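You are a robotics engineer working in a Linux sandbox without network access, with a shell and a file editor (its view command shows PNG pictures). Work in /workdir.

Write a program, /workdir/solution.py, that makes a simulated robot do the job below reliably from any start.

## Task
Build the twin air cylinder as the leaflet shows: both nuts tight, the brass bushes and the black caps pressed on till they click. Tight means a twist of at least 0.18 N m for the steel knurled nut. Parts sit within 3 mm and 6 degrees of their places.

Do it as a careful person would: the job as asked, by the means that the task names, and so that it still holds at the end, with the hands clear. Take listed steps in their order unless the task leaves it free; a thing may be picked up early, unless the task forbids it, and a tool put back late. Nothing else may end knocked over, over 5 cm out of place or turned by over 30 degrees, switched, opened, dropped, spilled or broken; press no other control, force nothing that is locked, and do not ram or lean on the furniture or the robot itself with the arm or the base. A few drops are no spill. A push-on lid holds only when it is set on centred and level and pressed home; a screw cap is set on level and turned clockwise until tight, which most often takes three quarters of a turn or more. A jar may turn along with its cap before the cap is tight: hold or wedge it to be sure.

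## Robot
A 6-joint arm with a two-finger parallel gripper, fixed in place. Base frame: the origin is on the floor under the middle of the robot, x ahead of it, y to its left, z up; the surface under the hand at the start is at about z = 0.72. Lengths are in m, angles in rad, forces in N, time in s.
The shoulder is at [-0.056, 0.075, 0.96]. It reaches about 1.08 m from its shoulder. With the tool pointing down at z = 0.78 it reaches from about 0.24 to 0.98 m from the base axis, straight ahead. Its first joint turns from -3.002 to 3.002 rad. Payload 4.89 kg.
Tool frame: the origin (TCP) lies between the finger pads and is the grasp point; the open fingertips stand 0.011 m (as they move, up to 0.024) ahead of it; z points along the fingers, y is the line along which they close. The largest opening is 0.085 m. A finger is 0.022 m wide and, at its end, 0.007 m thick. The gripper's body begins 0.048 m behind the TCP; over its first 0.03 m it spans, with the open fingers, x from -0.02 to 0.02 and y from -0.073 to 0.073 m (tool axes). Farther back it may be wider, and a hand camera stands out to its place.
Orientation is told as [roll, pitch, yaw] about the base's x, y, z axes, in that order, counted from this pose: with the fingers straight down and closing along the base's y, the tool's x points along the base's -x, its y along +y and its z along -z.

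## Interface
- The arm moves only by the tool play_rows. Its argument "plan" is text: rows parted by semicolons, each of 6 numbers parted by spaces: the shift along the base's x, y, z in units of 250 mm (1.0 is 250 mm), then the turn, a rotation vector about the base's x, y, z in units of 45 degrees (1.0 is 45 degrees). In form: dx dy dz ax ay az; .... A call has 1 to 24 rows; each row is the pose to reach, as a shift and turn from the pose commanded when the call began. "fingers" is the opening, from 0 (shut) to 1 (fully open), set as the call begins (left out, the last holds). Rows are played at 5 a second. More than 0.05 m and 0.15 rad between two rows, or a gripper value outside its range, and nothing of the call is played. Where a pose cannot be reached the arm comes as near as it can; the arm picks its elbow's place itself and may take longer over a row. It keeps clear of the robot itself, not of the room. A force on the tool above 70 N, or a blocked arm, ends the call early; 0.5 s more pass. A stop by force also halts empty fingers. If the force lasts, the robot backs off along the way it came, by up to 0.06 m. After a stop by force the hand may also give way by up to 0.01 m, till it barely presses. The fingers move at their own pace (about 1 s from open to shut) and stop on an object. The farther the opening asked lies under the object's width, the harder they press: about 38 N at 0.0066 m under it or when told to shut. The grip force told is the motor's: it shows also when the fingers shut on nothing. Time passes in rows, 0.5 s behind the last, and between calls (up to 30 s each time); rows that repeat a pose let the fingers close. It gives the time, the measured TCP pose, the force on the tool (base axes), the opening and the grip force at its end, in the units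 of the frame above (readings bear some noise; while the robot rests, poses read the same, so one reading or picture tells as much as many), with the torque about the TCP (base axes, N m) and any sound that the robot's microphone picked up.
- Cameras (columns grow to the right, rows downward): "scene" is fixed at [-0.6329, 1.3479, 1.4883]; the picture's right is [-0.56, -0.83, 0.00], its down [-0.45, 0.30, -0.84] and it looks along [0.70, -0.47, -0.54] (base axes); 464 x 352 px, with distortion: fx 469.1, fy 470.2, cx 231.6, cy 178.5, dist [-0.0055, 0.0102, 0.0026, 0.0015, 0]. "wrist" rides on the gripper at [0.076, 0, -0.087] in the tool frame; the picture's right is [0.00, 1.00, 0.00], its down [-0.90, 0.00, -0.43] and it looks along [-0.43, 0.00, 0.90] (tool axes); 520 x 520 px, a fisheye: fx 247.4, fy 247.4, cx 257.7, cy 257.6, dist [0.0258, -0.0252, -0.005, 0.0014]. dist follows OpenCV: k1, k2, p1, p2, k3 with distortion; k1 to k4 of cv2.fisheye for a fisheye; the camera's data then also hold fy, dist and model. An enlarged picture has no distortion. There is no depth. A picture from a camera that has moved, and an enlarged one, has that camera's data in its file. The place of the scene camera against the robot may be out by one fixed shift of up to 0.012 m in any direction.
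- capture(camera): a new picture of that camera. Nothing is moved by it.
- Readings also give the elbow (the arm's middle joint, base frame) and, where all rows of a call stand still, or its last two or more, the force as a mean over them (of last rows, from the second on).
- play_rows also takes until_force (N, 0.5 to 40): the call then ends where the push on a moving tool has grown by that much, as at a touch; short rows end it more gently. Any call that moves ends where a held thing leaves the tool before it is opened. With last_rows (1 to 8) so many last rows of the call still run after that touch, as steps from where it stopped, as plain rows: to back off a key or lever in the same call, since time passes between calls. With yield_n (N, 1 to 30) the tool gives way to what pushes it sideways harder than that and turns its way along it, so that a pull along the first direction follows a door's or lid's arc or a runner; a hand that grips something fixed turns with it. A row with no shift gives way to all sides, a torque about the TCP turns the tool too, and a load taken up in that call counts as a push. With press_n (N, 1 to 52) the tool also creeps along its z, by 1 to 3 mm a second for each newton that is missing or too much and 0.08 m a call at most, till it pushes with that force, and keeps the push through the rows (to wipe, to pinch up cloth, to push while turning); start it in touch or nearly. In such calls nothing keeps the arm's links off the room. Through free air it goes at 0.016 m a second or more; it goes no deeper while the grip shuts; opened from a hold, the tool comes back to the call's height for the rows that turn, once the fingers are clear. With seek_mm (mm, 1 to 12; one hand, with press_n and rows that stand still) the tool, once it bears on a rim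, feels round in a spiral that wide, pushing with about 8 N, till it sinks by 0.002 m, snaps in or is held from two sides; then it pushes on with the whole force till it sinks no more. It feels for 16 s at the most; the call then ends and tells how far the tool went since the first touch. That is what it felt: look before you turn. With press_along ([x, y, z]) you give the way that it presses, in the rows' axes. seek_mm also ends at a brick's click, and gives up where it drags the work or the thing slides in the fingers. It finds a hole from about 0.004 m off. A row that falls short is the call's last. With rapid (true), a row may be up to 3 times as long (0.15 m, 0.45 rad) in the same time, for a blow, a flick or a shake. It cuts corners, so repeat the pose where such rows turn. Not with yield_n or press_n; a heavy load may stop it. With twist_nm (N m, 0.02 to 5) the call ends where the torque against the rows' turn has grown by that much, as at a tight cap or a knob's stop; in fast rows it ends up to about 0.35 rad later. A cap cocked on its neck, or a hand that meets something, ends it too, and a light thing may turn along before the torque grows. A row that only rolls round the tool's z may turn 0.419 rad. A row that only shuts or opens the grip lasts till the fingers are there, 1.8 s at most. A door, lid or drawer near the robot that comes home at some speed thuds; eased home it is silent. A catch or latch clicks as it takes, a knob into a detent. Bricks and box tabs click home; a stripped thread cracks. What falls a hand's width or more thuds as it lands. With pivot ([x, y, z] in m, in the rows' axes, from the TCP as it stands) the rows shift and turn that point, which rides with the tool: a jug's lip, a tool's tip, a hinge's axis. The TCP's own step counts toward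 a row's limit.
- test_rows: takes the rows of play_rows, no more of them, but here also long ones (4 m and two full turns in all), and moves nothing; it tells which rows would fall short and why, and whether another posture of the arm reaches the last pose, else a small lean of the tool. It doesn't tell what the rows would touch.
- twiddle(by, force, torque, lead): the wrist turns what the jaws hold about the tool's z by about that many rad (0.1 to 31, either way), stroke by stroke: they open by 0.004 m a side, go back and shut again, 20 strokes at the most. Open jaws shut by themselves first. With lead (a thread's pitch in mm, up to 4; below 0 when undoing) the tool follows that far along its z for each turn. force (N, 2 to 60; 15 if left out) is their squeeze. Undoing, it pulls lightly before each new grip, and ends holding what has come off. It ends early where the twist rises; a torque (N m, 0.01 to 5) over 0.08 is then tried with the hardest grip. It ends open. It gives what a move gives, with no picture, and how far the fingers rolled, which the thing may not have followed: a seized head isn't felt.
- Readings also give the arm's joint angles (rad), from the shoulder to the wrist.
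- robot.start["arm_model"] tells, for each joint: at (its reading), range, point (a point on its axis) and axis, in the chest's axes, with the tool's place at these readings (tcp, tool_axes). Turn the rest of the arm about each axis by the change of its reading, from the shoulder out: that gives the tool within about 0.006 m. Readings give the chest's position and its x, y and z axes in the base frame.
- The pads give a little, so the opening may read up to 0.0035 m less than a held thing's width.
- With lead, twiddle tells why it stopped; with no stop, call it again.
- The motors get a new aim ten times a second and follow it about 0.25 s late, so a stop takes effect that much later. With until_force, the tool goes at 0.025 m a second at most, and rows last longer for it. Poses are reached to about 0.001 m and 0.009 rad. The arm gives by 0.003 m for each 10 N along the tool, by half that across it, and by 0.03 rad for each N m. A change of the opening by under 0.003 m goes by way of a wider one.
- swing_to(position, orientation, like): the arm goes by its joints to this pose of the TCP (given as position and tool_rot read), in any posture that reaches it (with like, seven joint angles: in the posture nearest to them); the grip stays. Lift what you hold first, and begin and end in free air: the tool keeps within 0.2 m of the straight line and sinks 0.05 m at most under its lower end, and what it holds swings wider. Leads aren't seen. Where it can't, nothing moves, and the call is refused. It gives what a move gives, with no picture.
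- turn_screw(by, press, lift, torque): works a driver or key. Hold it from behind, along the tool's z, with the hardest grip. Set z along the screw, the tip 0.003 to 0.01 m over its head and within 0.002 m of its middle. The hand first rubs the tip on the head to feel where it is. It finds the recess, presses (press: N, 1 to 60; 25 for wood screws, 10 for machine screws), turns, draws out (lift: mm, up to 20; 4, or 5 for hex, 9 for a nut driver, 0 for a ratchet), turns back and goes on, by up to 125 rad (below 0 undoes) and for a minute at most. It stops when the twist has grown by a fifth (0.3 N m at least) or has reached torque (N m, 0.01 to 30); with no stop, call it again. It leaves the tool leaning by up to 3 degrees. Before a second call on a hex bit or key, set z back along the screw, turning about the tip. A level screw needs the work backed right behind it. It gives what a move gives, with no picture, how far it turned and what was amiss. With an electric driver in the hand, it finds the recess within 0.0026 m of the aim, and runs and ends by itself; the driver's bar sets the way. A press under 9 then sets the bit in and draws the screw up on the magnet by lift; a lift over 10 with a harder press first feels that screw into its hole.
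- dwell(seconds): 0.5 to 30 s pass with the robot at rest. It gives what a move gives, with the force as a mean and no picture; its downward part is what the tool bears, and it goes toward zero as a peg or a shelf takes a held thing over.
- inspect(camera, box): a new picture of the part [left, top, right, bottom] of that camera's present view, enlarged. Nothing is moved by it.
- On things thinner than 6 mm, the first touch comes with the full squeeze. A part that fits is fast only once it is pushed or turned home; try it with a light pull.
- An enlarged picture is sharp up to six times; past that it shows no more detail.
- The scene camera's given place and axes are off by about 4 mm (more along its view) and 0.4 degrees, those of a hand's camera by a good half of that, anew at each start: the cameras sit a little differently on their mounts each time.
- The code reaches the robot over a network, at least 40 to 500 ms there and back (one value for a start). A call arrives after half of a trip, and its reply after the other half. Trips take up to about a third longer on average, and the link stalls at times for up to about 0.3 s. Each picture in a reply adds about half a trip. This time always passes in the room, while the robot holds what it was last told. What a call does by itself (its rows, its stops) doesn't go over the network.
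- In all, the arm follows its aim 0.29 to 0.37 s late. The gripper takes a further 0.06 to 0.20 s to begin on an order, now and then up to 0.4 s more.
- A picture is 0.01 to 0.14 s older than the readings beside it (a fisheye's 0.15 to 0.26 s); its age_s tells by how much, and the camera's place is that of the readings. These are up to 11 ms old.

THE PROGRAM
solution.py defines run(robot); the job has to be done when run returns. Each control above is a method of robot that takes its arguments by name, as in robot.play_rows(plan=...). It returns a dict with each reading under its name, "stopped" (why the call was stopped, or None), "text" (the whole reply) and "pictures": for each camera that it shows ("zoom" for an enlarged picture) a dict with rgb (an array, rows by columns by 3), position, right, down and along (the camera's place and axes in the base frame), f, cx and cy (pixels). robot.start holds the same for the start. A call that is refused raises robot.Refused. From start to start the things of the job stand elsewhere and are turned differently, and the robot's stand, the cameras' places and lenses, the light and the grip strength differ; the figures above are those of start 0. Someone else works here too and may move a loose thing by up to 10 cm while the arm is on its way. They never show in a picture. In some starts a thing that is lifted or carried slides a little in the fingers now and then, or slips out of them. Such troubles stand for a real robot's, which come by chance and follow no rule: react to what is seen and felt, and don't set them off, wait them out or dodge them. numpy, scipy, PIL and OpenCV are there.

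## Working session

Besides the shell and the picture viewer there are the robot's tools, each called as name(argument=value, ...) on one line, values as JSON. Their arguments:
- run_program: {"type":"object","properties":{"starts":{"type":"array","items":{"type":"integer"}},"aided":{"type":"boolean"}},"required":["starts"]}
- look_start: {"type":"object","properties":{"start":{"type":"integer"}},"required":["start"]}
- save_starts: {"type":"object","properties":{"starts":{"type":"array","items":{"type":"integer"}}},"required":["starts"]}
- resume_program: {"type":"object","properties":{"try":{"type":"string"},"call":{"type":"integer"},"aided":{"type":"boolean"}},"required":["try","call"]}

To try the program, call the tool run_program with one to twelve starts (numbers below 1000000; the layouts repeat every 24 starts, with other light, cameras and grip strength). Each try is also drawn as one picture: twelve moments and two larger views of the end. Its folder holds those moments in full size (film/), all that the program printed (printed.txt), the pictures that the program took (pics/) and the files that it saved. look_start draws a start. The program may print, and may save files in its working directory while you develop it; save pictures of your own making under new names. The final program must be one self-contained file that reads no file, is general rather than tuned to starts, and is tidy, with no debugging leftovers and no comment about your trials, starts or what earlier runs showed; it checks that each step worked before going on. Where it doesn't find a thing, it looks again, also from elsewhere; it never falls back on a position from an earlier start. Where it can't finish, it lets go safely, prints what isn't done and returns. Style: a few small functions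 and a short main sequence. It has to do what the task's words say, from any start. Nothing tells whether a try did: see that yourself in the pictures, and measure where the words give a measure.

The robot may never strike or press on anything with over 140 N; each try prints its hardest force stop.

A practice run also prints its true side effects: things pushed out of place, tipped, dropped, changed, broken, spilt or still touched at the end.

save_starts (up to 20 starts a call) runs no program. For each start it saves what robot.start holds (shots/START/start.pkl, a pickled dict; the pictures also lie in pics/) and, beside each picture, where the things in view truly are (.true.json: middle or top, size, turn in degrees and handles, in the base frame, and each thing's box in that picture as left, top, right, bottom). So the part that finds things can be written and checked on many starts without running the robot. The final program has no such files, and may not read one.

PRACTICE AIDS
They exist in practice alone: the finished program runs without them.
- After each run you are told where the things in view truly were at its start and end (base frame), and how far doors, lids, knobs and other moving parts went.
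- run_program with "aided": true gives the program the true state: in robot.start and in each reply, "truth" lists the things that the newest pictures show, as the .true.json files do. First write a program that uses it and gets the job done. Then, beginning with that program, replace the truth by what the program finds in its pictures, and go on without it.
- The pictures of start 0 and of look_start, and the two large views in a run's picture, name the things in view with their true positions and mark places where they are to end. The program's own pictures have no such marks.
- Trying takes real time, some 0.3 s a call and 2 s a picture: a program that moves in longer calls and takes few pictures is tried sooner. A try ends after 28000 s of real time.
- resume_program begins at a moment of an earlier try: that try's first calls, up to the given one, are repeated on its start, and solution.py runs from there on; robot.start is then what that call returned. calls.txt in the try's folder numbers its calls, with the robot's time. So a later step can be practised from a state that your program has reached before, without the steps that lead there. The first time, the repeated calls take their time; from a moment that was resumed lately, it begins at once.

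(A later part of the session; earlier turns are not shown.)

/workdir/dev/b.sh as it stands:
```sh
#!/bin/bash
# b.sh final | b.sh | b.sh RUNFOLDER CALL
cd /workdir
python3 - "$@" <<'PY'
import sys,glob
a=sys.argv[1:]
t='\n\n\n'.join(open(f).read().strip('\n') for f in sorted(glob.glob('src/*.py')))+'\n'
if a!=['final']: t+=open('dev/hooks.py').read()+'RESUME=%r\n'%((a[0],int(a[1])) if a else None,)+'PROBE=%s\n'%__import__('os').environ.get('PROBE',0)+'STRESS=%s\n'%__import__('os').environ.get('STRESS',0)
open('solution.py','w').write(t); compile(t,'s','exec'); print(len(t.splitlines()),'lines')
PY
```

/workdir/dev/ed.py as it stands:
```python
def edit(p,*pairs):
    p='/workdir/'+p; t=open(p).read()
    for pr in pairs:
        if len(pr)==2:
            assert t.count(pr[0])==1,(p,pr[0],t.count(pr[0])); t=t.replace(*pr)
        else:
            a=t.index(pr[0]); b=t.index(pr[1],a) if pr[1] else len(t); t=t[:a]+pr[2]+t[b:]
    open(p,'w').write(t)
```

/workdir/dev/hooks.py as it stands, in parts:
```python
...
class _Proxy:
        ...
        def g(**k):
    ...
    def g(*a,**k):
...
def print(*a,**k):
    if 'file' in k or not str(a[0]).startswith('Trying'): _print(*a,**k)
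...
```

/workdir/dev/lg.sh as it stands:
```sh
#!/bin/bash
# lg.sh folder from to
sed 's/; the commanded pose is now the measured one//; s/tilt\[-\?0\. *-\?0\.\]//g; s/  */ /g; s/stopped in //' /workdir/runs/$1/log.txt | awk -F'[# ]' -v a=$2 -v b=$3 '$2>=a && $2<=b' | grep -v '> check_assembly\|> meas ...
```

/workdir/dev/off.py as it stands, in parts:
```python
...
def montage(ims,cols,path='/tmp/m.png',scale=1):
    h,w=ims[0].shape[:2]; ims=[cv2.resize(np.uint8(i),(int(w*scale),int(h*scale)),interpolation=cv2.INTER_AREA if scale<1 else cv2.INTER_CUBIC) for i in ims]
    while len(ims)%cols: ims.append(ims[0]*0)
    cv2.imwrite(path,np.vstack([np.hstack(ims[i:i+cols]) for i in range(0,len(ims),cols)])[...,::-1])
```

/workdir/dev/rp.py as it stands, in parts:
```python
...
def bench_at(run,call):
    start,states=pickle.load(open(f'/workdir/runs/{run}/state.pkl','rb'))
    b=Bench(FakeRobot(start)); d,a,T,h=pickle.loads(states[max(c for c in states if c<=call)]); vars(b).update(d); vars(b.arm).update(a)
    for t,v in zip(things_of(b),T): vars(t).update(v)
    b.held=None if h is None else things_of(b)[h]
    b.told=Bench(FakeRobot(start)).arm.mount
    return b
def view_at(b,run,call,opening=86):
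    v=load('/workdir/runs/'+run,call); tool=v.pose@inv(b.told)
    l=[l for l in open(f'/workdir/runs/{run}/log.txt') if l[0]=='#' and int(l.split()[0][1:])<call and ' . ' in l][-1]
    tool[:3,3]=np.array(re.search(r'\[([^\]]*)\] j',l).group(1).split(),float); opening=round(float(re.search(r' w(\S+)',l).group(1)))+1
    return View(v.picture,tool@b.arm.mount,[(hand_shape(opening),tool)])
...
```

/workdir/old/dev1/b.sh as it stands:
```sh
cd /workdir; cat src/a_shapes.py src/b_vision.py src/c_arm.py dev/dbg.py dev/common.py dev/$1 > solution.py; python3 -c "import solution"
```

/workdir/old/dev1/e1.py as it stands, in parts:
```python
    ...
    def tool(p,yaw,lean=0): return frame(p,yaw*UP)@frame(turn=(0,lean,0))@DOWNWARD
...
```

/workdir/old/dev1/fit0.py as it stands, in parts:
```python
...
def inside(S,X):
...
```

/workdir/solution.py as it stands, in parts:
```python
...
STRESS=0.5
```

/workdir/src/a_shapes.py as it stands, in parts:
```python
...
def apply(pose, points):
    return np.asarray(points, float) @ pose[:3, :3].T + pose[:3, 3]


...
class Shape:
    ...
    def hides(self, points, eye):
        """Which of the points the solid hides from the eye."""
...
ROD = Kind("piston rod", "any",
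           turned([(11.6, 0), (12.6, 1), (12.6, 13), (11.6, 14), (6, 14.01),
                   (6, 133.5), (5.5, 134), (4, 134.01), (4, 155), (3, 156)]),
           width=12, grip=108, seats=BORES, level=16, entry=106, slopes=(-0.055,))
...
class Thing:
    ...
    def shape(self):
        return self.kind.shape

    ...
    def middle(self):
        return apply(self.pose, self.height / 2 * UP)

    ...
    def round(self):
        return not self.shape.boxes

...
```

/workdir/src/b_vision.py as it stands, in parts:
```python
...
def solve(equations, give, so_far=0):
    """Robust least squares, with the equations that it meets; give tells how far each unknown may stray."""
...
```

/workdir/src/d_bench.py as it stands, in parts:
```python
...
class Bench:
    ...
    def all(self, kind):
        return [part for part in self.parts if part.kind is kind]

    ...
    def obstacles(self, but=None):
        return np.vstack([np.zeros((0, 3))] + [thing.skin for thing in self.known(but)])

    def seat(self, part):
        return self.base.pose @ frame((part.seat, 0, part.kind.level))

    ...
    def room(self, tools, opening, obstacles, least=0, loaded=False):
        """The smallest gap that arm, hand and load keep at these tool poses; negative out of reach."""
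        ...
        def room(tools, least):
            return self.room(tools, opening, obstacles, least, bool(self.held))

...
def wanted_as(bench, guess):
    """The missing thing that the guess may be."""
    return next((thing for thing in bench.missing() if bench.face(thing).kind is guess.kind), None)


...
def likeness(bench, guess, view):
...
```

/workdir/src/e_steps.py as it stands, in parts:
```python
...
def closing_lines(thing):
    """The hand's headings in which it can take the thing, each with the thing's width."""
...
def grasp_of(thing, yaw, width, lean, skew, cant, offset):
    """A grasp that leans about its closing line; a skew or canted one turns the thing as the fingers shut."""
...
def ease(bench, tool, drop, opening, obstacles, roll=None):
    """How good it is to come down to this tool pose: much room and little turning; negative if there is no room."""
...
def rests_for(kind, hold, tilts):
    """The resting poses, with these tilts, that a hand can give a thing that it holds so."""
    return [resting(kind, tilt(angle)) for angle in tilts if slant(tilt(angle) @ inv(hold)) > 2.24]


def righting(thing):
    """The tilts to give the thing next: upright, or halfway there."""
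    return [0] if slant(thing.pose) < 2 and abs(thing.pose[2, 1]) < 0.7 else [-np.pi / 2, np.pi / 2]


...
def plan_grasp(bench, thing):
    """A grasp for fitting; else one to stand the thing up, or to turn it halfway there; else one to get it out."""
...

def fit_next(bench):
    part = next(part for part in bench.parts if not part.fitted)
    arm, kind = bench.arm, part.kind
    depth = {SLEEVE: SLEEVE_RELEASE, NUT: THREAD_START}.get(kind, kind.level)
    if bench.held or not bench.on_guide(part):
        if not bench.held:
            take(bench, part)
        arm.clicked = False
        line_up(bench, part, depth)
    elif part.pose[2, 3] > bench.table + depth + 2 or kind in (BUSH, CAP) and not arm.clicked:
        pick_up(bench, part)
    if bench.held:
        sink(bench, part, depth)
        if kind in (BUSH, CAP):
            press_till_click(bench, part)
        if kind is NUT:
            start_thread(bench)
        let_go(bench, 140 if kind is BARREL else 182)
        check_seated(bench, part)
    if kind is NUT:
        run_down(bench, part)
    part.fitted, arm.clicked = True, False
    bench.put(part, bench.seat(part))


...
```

View /tmp/m.png

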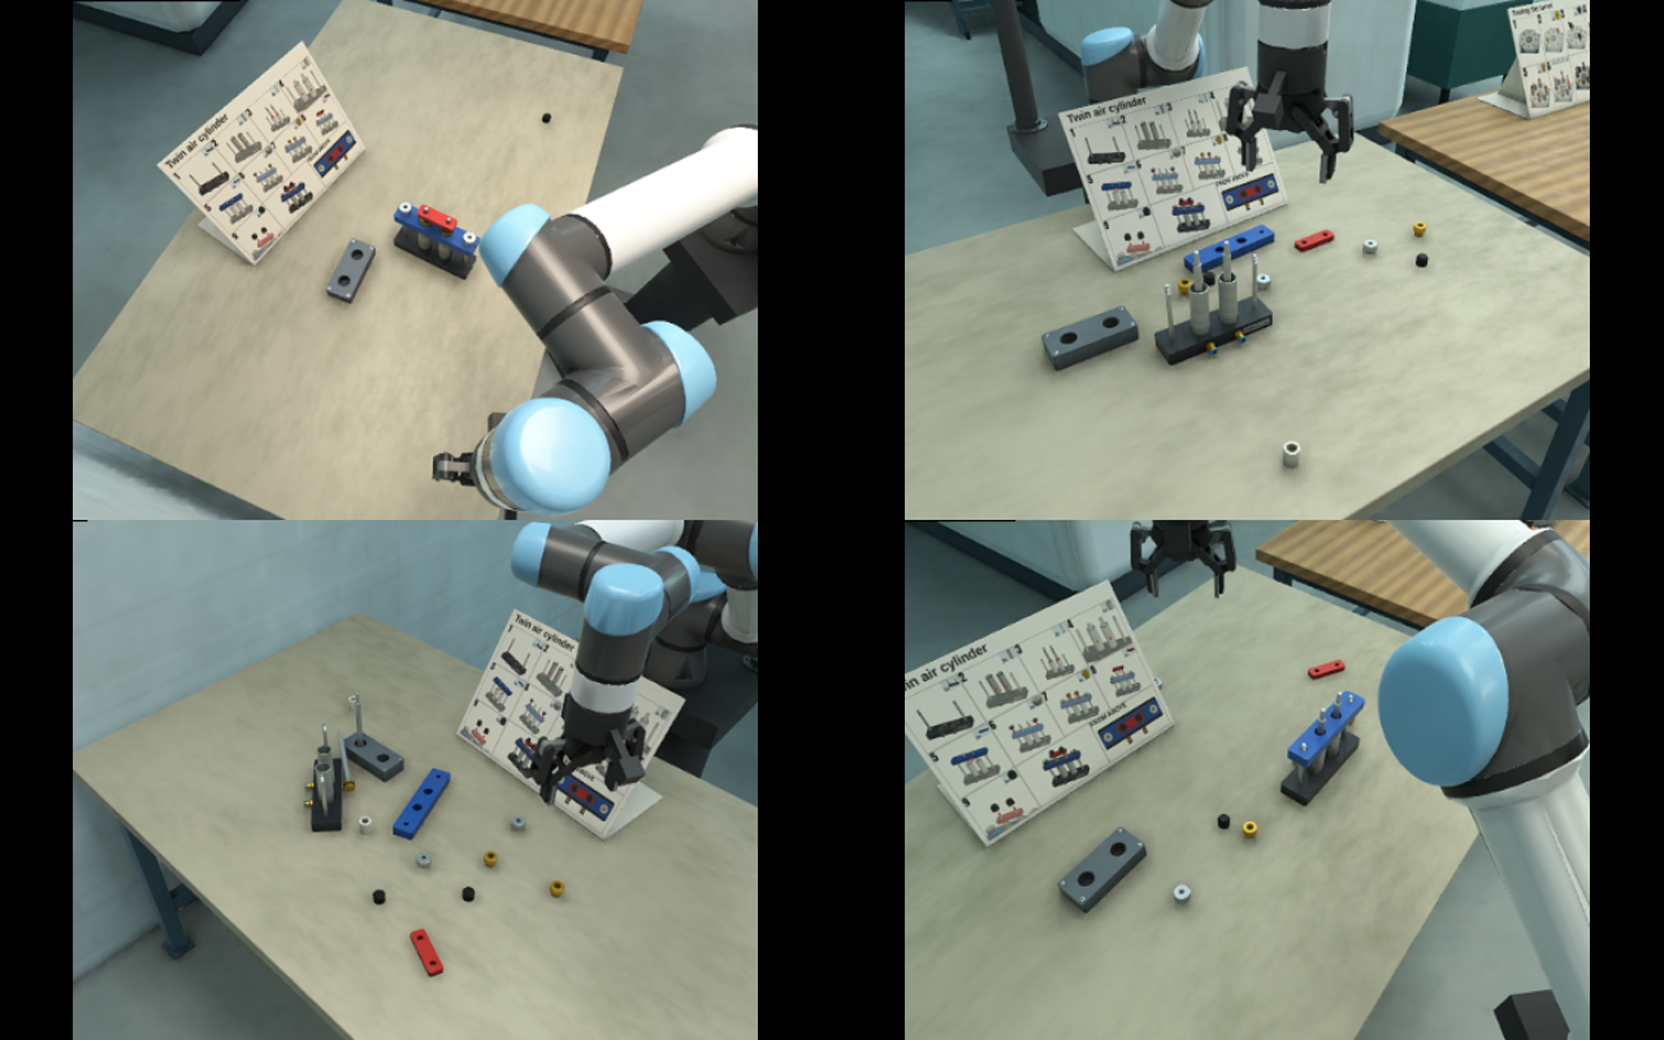

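```bash
cd /workdir && dev/b.sh final; cat > /tmp/c.py <<'E'
exec(open('/workdir/dev/rp.py').read())
for run,c in (('034_start95',296),('034_start98',272),('034_start96',142)):
    b=bench_at(run,c); t=next(p for p in b.parts if not p.fitted); L=b.arm.links
    print(run,t.kind.name,t.middle.round(),t.pose[:3,2].round(2),'sh',L.shoulder.round(),'r %.0f'%norm((t.middle-L.shoulder)[:2]),L.upper,L.fore,L.wrist,L.hand)
    obs=b.obstacles(t)
    for lean in (0,.2,.45,.58,.7,.8,.9,1.0,1.1,1.2):
        G=[grasp_of(t,*cl,s*lean,0,0,0) for cl in closing_lines(t) for s in (-1,1)]
        print(lean,'spare %.0f'%max(L.solve(g.tool)[0] for g in G),'room %.1f'%max(b.room([g.tool],g.opening,obs) for g in G),'ease %.1f'%max(ease(b,g.tool,g.drop,g.opening,obs) for g in G),sum(bool(rests_for(t.kind,g.hold,righting(t))) for g in G))
E
python3 /tmp/c.py; dev/lg.sh 034_start95 82 210 | grep 'DROP\|TROUBLE\| at \|> check_b\|> fit'; dev/lg.sh 034_start96 94 600 | grep 'DROP\|TROUBLE\| at \|> confirm\|rod 0\.[789].*True' | head -n 30 
```

```text
1687 lines
034_start95 sleeve [1009. -161.  735.] [0. 0. 1.] sh [ 60.   0. 960.] r 962 425.02730647765696 391.963422918728 99.9852799999999 242.00895999999997
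0 spare -37 room -99.0 ease -1.0 48
0.2 spare 13 room -52.3 ease -1.0 48
0.45 spare 65 room -16.9 ease -1.0 48
0.58 spare 87 room -19.5 ease -1.0 48
0.7 spare 102 room -22.5 ease -1.0 48
0.8 spare 111 room -37.3 ease -1.0 48
0.9 spare 116 room -41.1 ease -1.0 48
1.0 spare 117 room -41.6 ease -1.0 0
1.1 spare 114 room -50.8 ease -1.0 0
1.2 spare 107 room -99.0 ease -1.0 0
034_start98 nut [913. 576. 729.] [ 0.  0. -1.] sh [ 60.   0. 960.] r 1029 425.0084513698189 392.0260769460518 99.98320000000004 241.98685
0 spare -104 room -99.0 ease -1.0 0
0.2 spare -54 room -99.0 ease -1.0 0
0.45 spare -3 room -99.0 ease -1.0 0
0.58 spare 18 room -7.9 ease -1.0 0
0.7 spare 33 room -20.3 ease -1.0 48
0.8 spare 42 room -8.5 ease -1.0 48
0.9 spare 47 room -25.3 ease -1.0 48
1.0 spare 48 room -40.8 ease -1.0 48
1.1 spare 45 room -99.0 ease -1.0 48
1.2 spare 39 room -99.0 ease -1.0 48
034_start96 piston rod [424. 706. 745.] [ 0.8  -0.57  0.19] sh [ 60.   0. 960.] r 794 425.000187723569 392.00183340491486 99.99156000000004 242.02167999999998
0 spare 131 room -13.8 ease -1.0 0
0.2 spare 137 room -12.7 ease -1.0 0
0.45 spare 142 room -18.5 ease -1.0 0
0.58 spare 142 room -13.9 ease -1.0 2
0.7 spare 140 room -18.0 ease -1.0 2
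0.8 spare 138 room -14.8 ease -1.0 2
0.9 spare 134 room -14.7 ease -1.0 2
1.0 spare 129 room -17.2 ease -1.0 2
1.1 spare 121 room -12.3 ease -1.0 2
1.2 spare 111 room -99.0 ease -1.0 2
#82 DROP piston rod 14 16 h160
#84 TROUBLE dropped piston rod
#92 > check_barrels
#121 at [ 955.4 -186.9 734.9] tilt[386. 923.] yaw67.3
#123 at [1008.6 -161.1 719.9] 
#125 at [812.1 -22.6 733.2] tilt[471. 880.] yaw61.9
#125 > fit_next
#133 DROP barrel 1 19 h62
#135 TROUBLE dropped barrel
#138 > check_barrels
#150 at [1016.9 -89.4 734.9] tilt[-781. -625.] yaw-141.3
#150 > fit_next
#187 > fit_next
#205 TROUBLE the piston rod is not where it should be
#207 > check_barrels
#94 DROP piston rod 6 9 h133
#96 TROUBLE dropped piston rod
#130 see likeness piston rod 0.70 [362.4 751.1 730.7] tilt[ 796. -564.] yaw-36.5 d [ 1.2 2.2 -2.1] True f094
#130 see likeness piston rod 0.74 [362.2 750.9 732.9] tilt[ 816. -563.] yaw-34.7 d [ 0.7 0.6 -11.2] True f095
#140 > confirm piston rod
#142 at [361.1 750.3 730.5] tilt[ 803. -567.] yaw-36.4
#142 TROUBLE the piston rod cannot be grasped where it seems to be
#173 see likeness piston rod 0.70 [362.1 750.9 731.2] tilt[ 815. -563.] yaw-34.7 d [ 1. 2. -12.8] True f112
#186 see likeness piston rod 0.72 [362. 750.4 731.9] tilt[ 806. -563.] yaw-34.0 d [ 7.6 -0.3 -13.4] True f116
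#205 > confirm piston rod
#208 see likeness piston rod 0.72 [361. 750.6 729.5] tilt[ 803. -567.] yaw-34.3 d [-1.1 0.2 -2.4] True f121
#208 at [361. 750.6 729.5] tilt[ 803. -567.] yaw-34.3
#208 TROUBLE the piston rod cannot be grasped where it seems to be
#242 see likeness piston rod 0.70 [362.1 751. 731.2] tilt[ 797. -564.] yaw-36.5 d [ 0.6 3.2 -1.6] True f132
#242 see likeness piston rod 0.70 [362.1 751. 731.2] tilt[ 815. -563.] yaw-34.7 d [ 0.6 1.7 -12.8] True f134
#242 see likeness piston rod 0.71 [362.1 751. 731.4] tilt[ 797. -564.] yaw-34.0 d [ 2. 2.3 -13.8] True f136
#273 > confirm piston rod
```

```bash
cd /workdir && dev/lg.sh 034_start91 622 628; cat > /tmp/c.py <<'E'
exec(open('/workdir/dev/rp.py').read())
run='034_start91'; b=bench_at(run,625); ims=[]
for c in [int(l.split()[0][1:])+1 for l in open(f'/workdir/runs/{run}/log.txt') if '> scan' in l]:
    if c>625: ims.append(view_at(b,run,c).picture['rgb'][:340])
montage([ims[i] for i in (0,1,2,3,4,5)],3)
b=bench_at('034_start96',142); t=next(p for p in b.parts if not p.fitted); o=b.all(ROD)[1]; o.pose=b.seat(o)
try: g=plan_grasp(b,t); print('ok',g.tool.round(2))
except Trouble as e: print(e)
E
python3 /tmp/c.py
```

```text
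#622 . play 3 [488.9 493.7 784.3] j0.39 F [-0.8, -0.5, 0.0] w21.5 
#622 > line_up cap-26 162
#623 . play 10 [301.3 585.8 939.3] j0.37 F [-0.5, 0.2, -0.4] w21.5 
#623 DROP cap 10 13 h191
#624 . play 3 {fingers: 0.329} [270.4 602.4 953. ] j0.37 F [-0.56, 0.37, 0.18] w27.7 thud 
#625 . play 1 {fingers: 0.0} [270.4 602.3 953. ] j0.37 F [0.05, -0.13, -0.09] w0.0 
#625 TROUBLE dropped cap
#625 > recover
#626 . play 1 [270.4 602.3 953. ] j0.37 F [0.16, 0.08, 0.17] w0.0 
#627 . play 1 {fingers: 0.071} [270.4 602.3 953. ] j0.37 F [0.0, -0.06, 0.05] w6.1 
#628 . play 1 [270.6 603.4 957. ] j0.37 F [0.6, -0.1, -0.7] w6.1 
#628 > look_on_guide cap-26
the piston rod cannot be grasped where it seems to be
```

View /tmp/m.png

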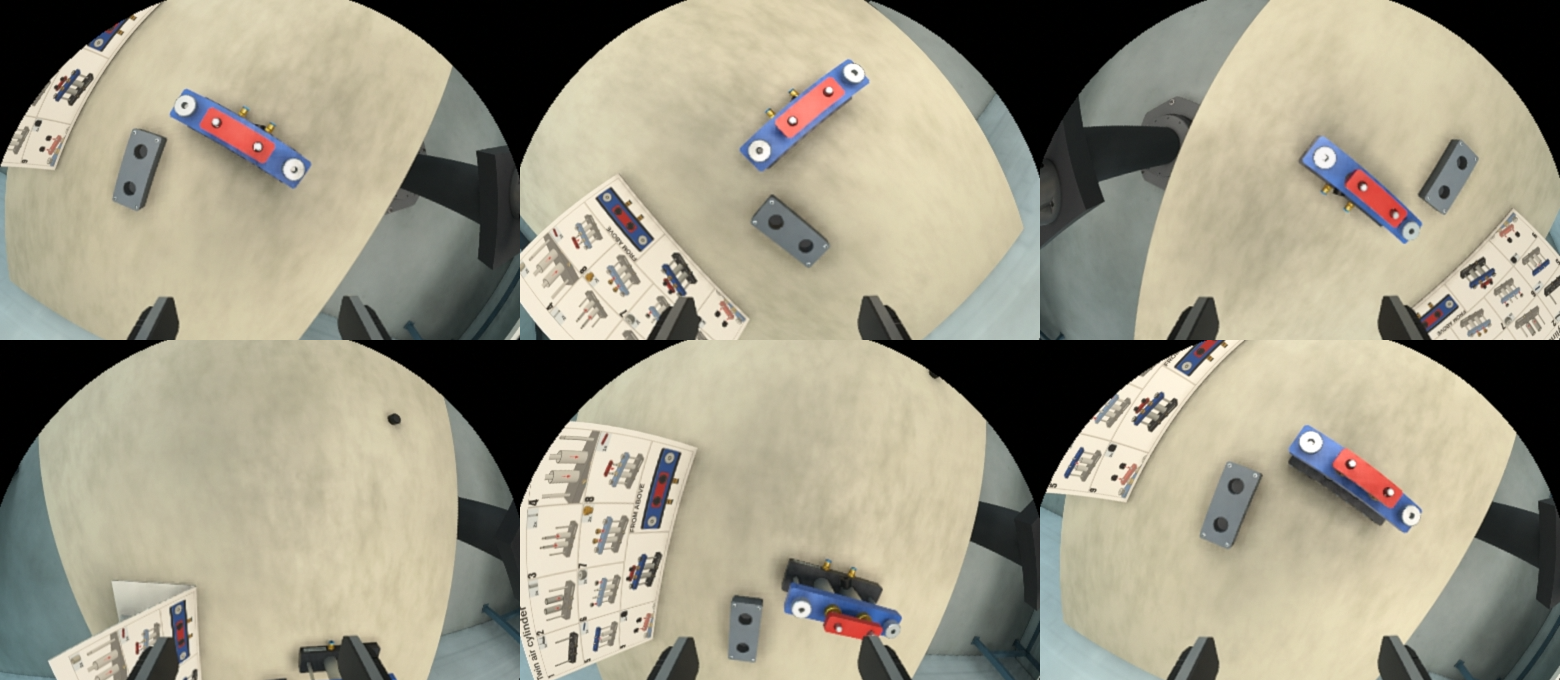

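```bash
cd /workdir && dev/b.sh final && awk 'length>120{print FILENAME": "FNR}' solution.py; python3 - <<'E'
import ast,re
t=open('/workdir/solution.py').read(); T=ast.parse(t)
names=[n.name for n in ast.walk(T) if isinstance(n,(ast.FunctionDef,ast.ClassDef))]+[x.id for n in T.body if isinstance(n,ast.Assign) for tt in n.targets for x in ast.walk(tt) if isinstance(x,ast.Name)]+[a.asname or a.name for n in T.body if isinstance(n,(ast.Import,ast.ImportFrom)) for a in n.names]
print('unused',[n for n in names if len(re.findall(r'\b%s\b'%n,t))<2])
F=sorted(((n.end_lineno-n.lineno+1,n.name) for n in ast.walk(T) if isinstance(n,ast.FunctionDef)),reverse=True); print(len(F),F[:8])
print(re.findall(r'.*(?:open\(|pickle|STRESS|truth|debug|imwrite|sleep).*',t))
E
grep -n '#' solution.py | grep -v -- '-----' | cut -c1-140; sed -n '/^def is_new/,/^def guesses_in/p' solution.py; sed -n '/^def look_on_seats/,$p' solution.py
```

```text
1687 lines
unused []
178 [(23, 'fit_next'), (21, 'recover'), (19, 'guesses'), (18, 'solve'), (18, 'snap'), (18, 'run'), (18, 'locate'), (18, 'edges')]
[]
19:PADS = (0, 0, 13)           # where the fingers have a thing, in the tool frame
220:    width: float = 0        # between the fingers
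221:    grip: float = 0         # height of the fingertips over its foot
222:    seats: tuple = (0,)     # its places along the base
223:    level: float = 0        # height of its foot once it is fitted
224:    entry: float = 0        # height of its foot where it first meets the assembly
225:    slopes: tuple = (0,)    # the slopes that its axis may have when it lies on its side
226:    bulk: Shape = None      # the room it may take up, if that is more than its shape
265:PARTS = (BARREL, ROD, SLEEVE, HEAD, NUT, BUSH, YOKE, CAP)       # in the leaflet's order
275:    known: bool = False         # whether the pose can be relied on
277:    propped: bool = False       # whether it lies with one end on something
278:    view: object = None         # the picture in which it was found
368:            self.size[1] = picture["cy"] + 0.15 * picture["f"]      # the fingers fill the rest
758:        self.held = self.hold = self.width = None       # the thing in the hand, its pose there and its width
1108:    hold: np.ndarray                # the thing's pose in the tool frame once the fingers have shut
1109:    drop: float                     # the length of the way down to it
1110:    via: np.ndarray = None          # where to put the thing down for a better grasp
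1354:TIGHT = 0.18                # N m
1355:SLEEVE_RELEASE = 102        # a sleeve is let go once its foot is inside the barrel
1356:THREAD_START = 128.5        # a nut rests here before it is turned
1408:                measure_hold(bench)         # it may have slid in the fingers
def is_new(bench, guess, view):
    """Whether a thing of this kind is missing, and no known thing explains what is seen there."""
    eye, (foot, top) = view.pose[:3, 3], guess.heights
    crown = np.r_[guess.middle[:2], top - 3]
    behind = eye + (crown - eye) * (eye[2] - foot - 1) / (eye[2] - crown[2]) + ring(0, 7, 0, 6)[0]

    def explains(thing):
        inside = thing.shape.gap(apply(inv(thing.pose), [crown, guess.middle, *guess.skin])) < -4
        in_front = thing.shape.hides(apply(inv(thing.pose), behind), apply(inv(thing.pose), eye))
        return inside[:2].any() or inside.mean() > 0.2 * (guess.length > 3 * thing.length) or in_front.mean() > 0.4

    return wanted_as(bench, guess) and not any(map(explains, bench.known()))


def likeness(bench, guess, view):
    lying = guess.propped or (guess.round and not guess.same_all_round)
    enough = 0.66 if lying or guess.length < 40 else 0.56
    slack = slack_on_table(guess, 6 + 0.03 * apart(guess.pose, view.pose) * guess.same_all_round)
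    share = locate(guess, view, slack, bench.known(), enough=enough)
    plain = share and len(view.edges(guess, bench.known())[0]) > 0.75 * len(view.edges(guess)[0])
    return share - 0.1 * guess.propped if plain and view.shows(guess.skin).all() and view.has_colour(guess) else 0


def adopt(bench, guess, view):
    thing = wanted_as(bench, guess)
    pose = guess.pose if thing.kind is guess.kind else raised(guess.pose, -guess.kind.level)
    if thing is bench.base and thing.pose is not None and pose[:3, 0] @ thing.pose[:3, 0] < 0:
        pose = pose @ spin(np.pi)
    bench.put(thing, pose)
    thing.view, thing.propped = view, guess.propped


def lookalikes(bench, guess, eye):
    """Poses in which a lying part would look much the same from afar: a short one turned, a long one propped up."""
    along, ray, middle = guess.pose[:3, 2 if guess.round else 0], eye - guess.middle, frame(guess.middle)
    if guess.length < 40 and not guess.same_all_round:
        yield from (Thing(guess.kind, about(middle, spin(yaw)) @ guess.pose) for yaw in ALL_ROUND[3::3])
    if wanted_as(bench, guess).kind in PARTS and guess.length > 80 and abs(along[2]) < 0.5:
        for rise, clear in ((-42, 0), (-18, 0), (18, 0), (42, 0), (0, -6), (0, 10), (0, 19), (-18, 12), (18, 12)):
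            pose = about(middle, frame(turn=np.cross(along, UP) * rise / guess.length)) @ guess.pose
            sunk = clear + guess.heights[0] - Thing(guess.kind, pose).heights[0]
            yield Thing(guess.kind, frame(ray * sunk / ray[2]) @ pose, propped=True)


def guesses_in(bench, wide, fallen):
def look_on_seats(bench, part, last_seen):
    """A part that was lost over the assembly may have fallen onto its own seat, or onto its twin's."""
    for twin in bench.all(part.kind):
        near = apart(last_seen, bench.seat(twin)) < 90 and last_seen[2, 3] > bench.table + part.kind.level - 10
        if near and not twin.fitted and not part.known:
            part.seat, twin.seat = twin.seat, part.seat
            look_on_guide(bench, part, enough=0.72)


def check_barrels(bench):
    """A part that falls may knock a barrel out of its seat."""
    for barrel in bench.all(BARREL):
        if barrel.fitted:
            barrel.fitted = False
            look_on_guide(bench, barrel, enough=0.5)
            barrel.fitted = barrel.known


def recover(bench, trouble, afresh):
    """Backs off, and looks for whatever was lost."""
    lost = getattr(trouble, "thing", None)
    if bench.held and not bench.holding():
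        if bench.hangs_askew():
            bench.width, afresh = bench.arm.opening, True
        else:
            lost, bench.held = bench.held, None
            lost.pose = bench.arm.pose @ bench.hold
    if lost:
        lost = bench.base if lost.fitted else lost
        bench.put(lost, lost.pose, known=False)
    last_seen = lost.pose if lost and lost.pose is not None else bench.arm.pose
    rise(bench, 187)
    if lost in bench.parts:
        look_on_seats(bench, lost, last_seen)
        if lost.kind in (BARREL, ROD):
            check_barrels(bench)
    search(bench, last_seen[:3, 3], lost)
    if bench.held and afresh:
        set_aside(bench)


def persist(bench, step, *arguments):
    """Does the step, and recovers and tries again if it goes wrong."""
    trouble = None
    for failures in range(12):
        try:
            if trouble:
                print(f"Trying again: {trouble}")
                recover(bench, trouble, afresh=failures % 2 == 0)
            return step(bench, *arguments)
        except NotFound:
            raise
        except (Trouble, bench.arm.robot.Refused) as latest:
            trouble = latest
    raise trouble


def survey(bench):
    """Finds the things and calibrates the camera, then looks again for any that were missed."""
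    persist(bench, find_leaflet)
    with suppress(NotFound):
        persist(bench, search)
    persist(bench, calibrate)
    if bench.missing():
        persist(bench, search)


def withdraw(bench):
    """Puts down what the hand still holds and takes the hand clear."""
    if bench.holding():
        rise(bench, 187)
        set_aside(bench)
    bench.held = None
    rise(bench, 240)


def run(robot):
    bench, tight = Bench(robot), False
    try:
        survey(bench)
        persist(bench, bring_base_near)
        for kind in PARTS:
            while not all(part.fitted for part in bench.all(kind)):
                persist(bench, fit_next)
            if kind is NUT:
                tight = tighten_evenly(bench)
    except (Trouble, robot.Refused) as trouble:
        print(f"Stopped: {trouble}.")
    undone = [part.kind.name for part in bench.parts if not part.fitted] + ["tightening the nuts"] * (not tight)
    print(f"Not done: {', '.join(undone)}." if undone else "The cylinder is built.")
    try:
        withdraw(bench)
    except (Trouble, robot.Refused) as trouble:
        print(f"The hand may not be clear: {trouble}")
```

```bash
cd /workdir && python3 - <<'E'
exec(open('/workdir/dev/ed.py').read())
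edit('src/d_bench.py',('''        in_front = thing.shape.hides(''','''    return wanted_as(bench, guess) and not''','''        covered = thing.shape.hides(apply(inv(thing.pose), behind), apply(inv(thing.pose), eye))
        allowed = 0.2 if guess.length > 3 * thing.length else 0     # it may have pushed a small thing aside
        return inside[:2].any() or inside.mean() > allowed or covered.mean() > 0.4

'''),('''def likeness(bench, guess, view):
''','''def likeness(bench, guess, view):
    """Fits the guess to the picture; returns how well edges and colour agree, 0 for not well enough."""
'''))
edit('src/a_shapes.py',("# whether it lies with one end on something","# whether it lies on other things"))
edit('src/e_steps.py',('''def fit_next(bench):
''','''def fit_next(bench):
    """Fits the first part that is not in its place yet, going on from wherever that part is."""
'''))
E
dev/b.sh final; awk 'length>120{print FILENAME": "FNR}' solution.py; cp -r src old/src10; md5sum solution.py
```

```text
1690 lines
deda9e8889a6903866e34342e95832c2  solution.py
```

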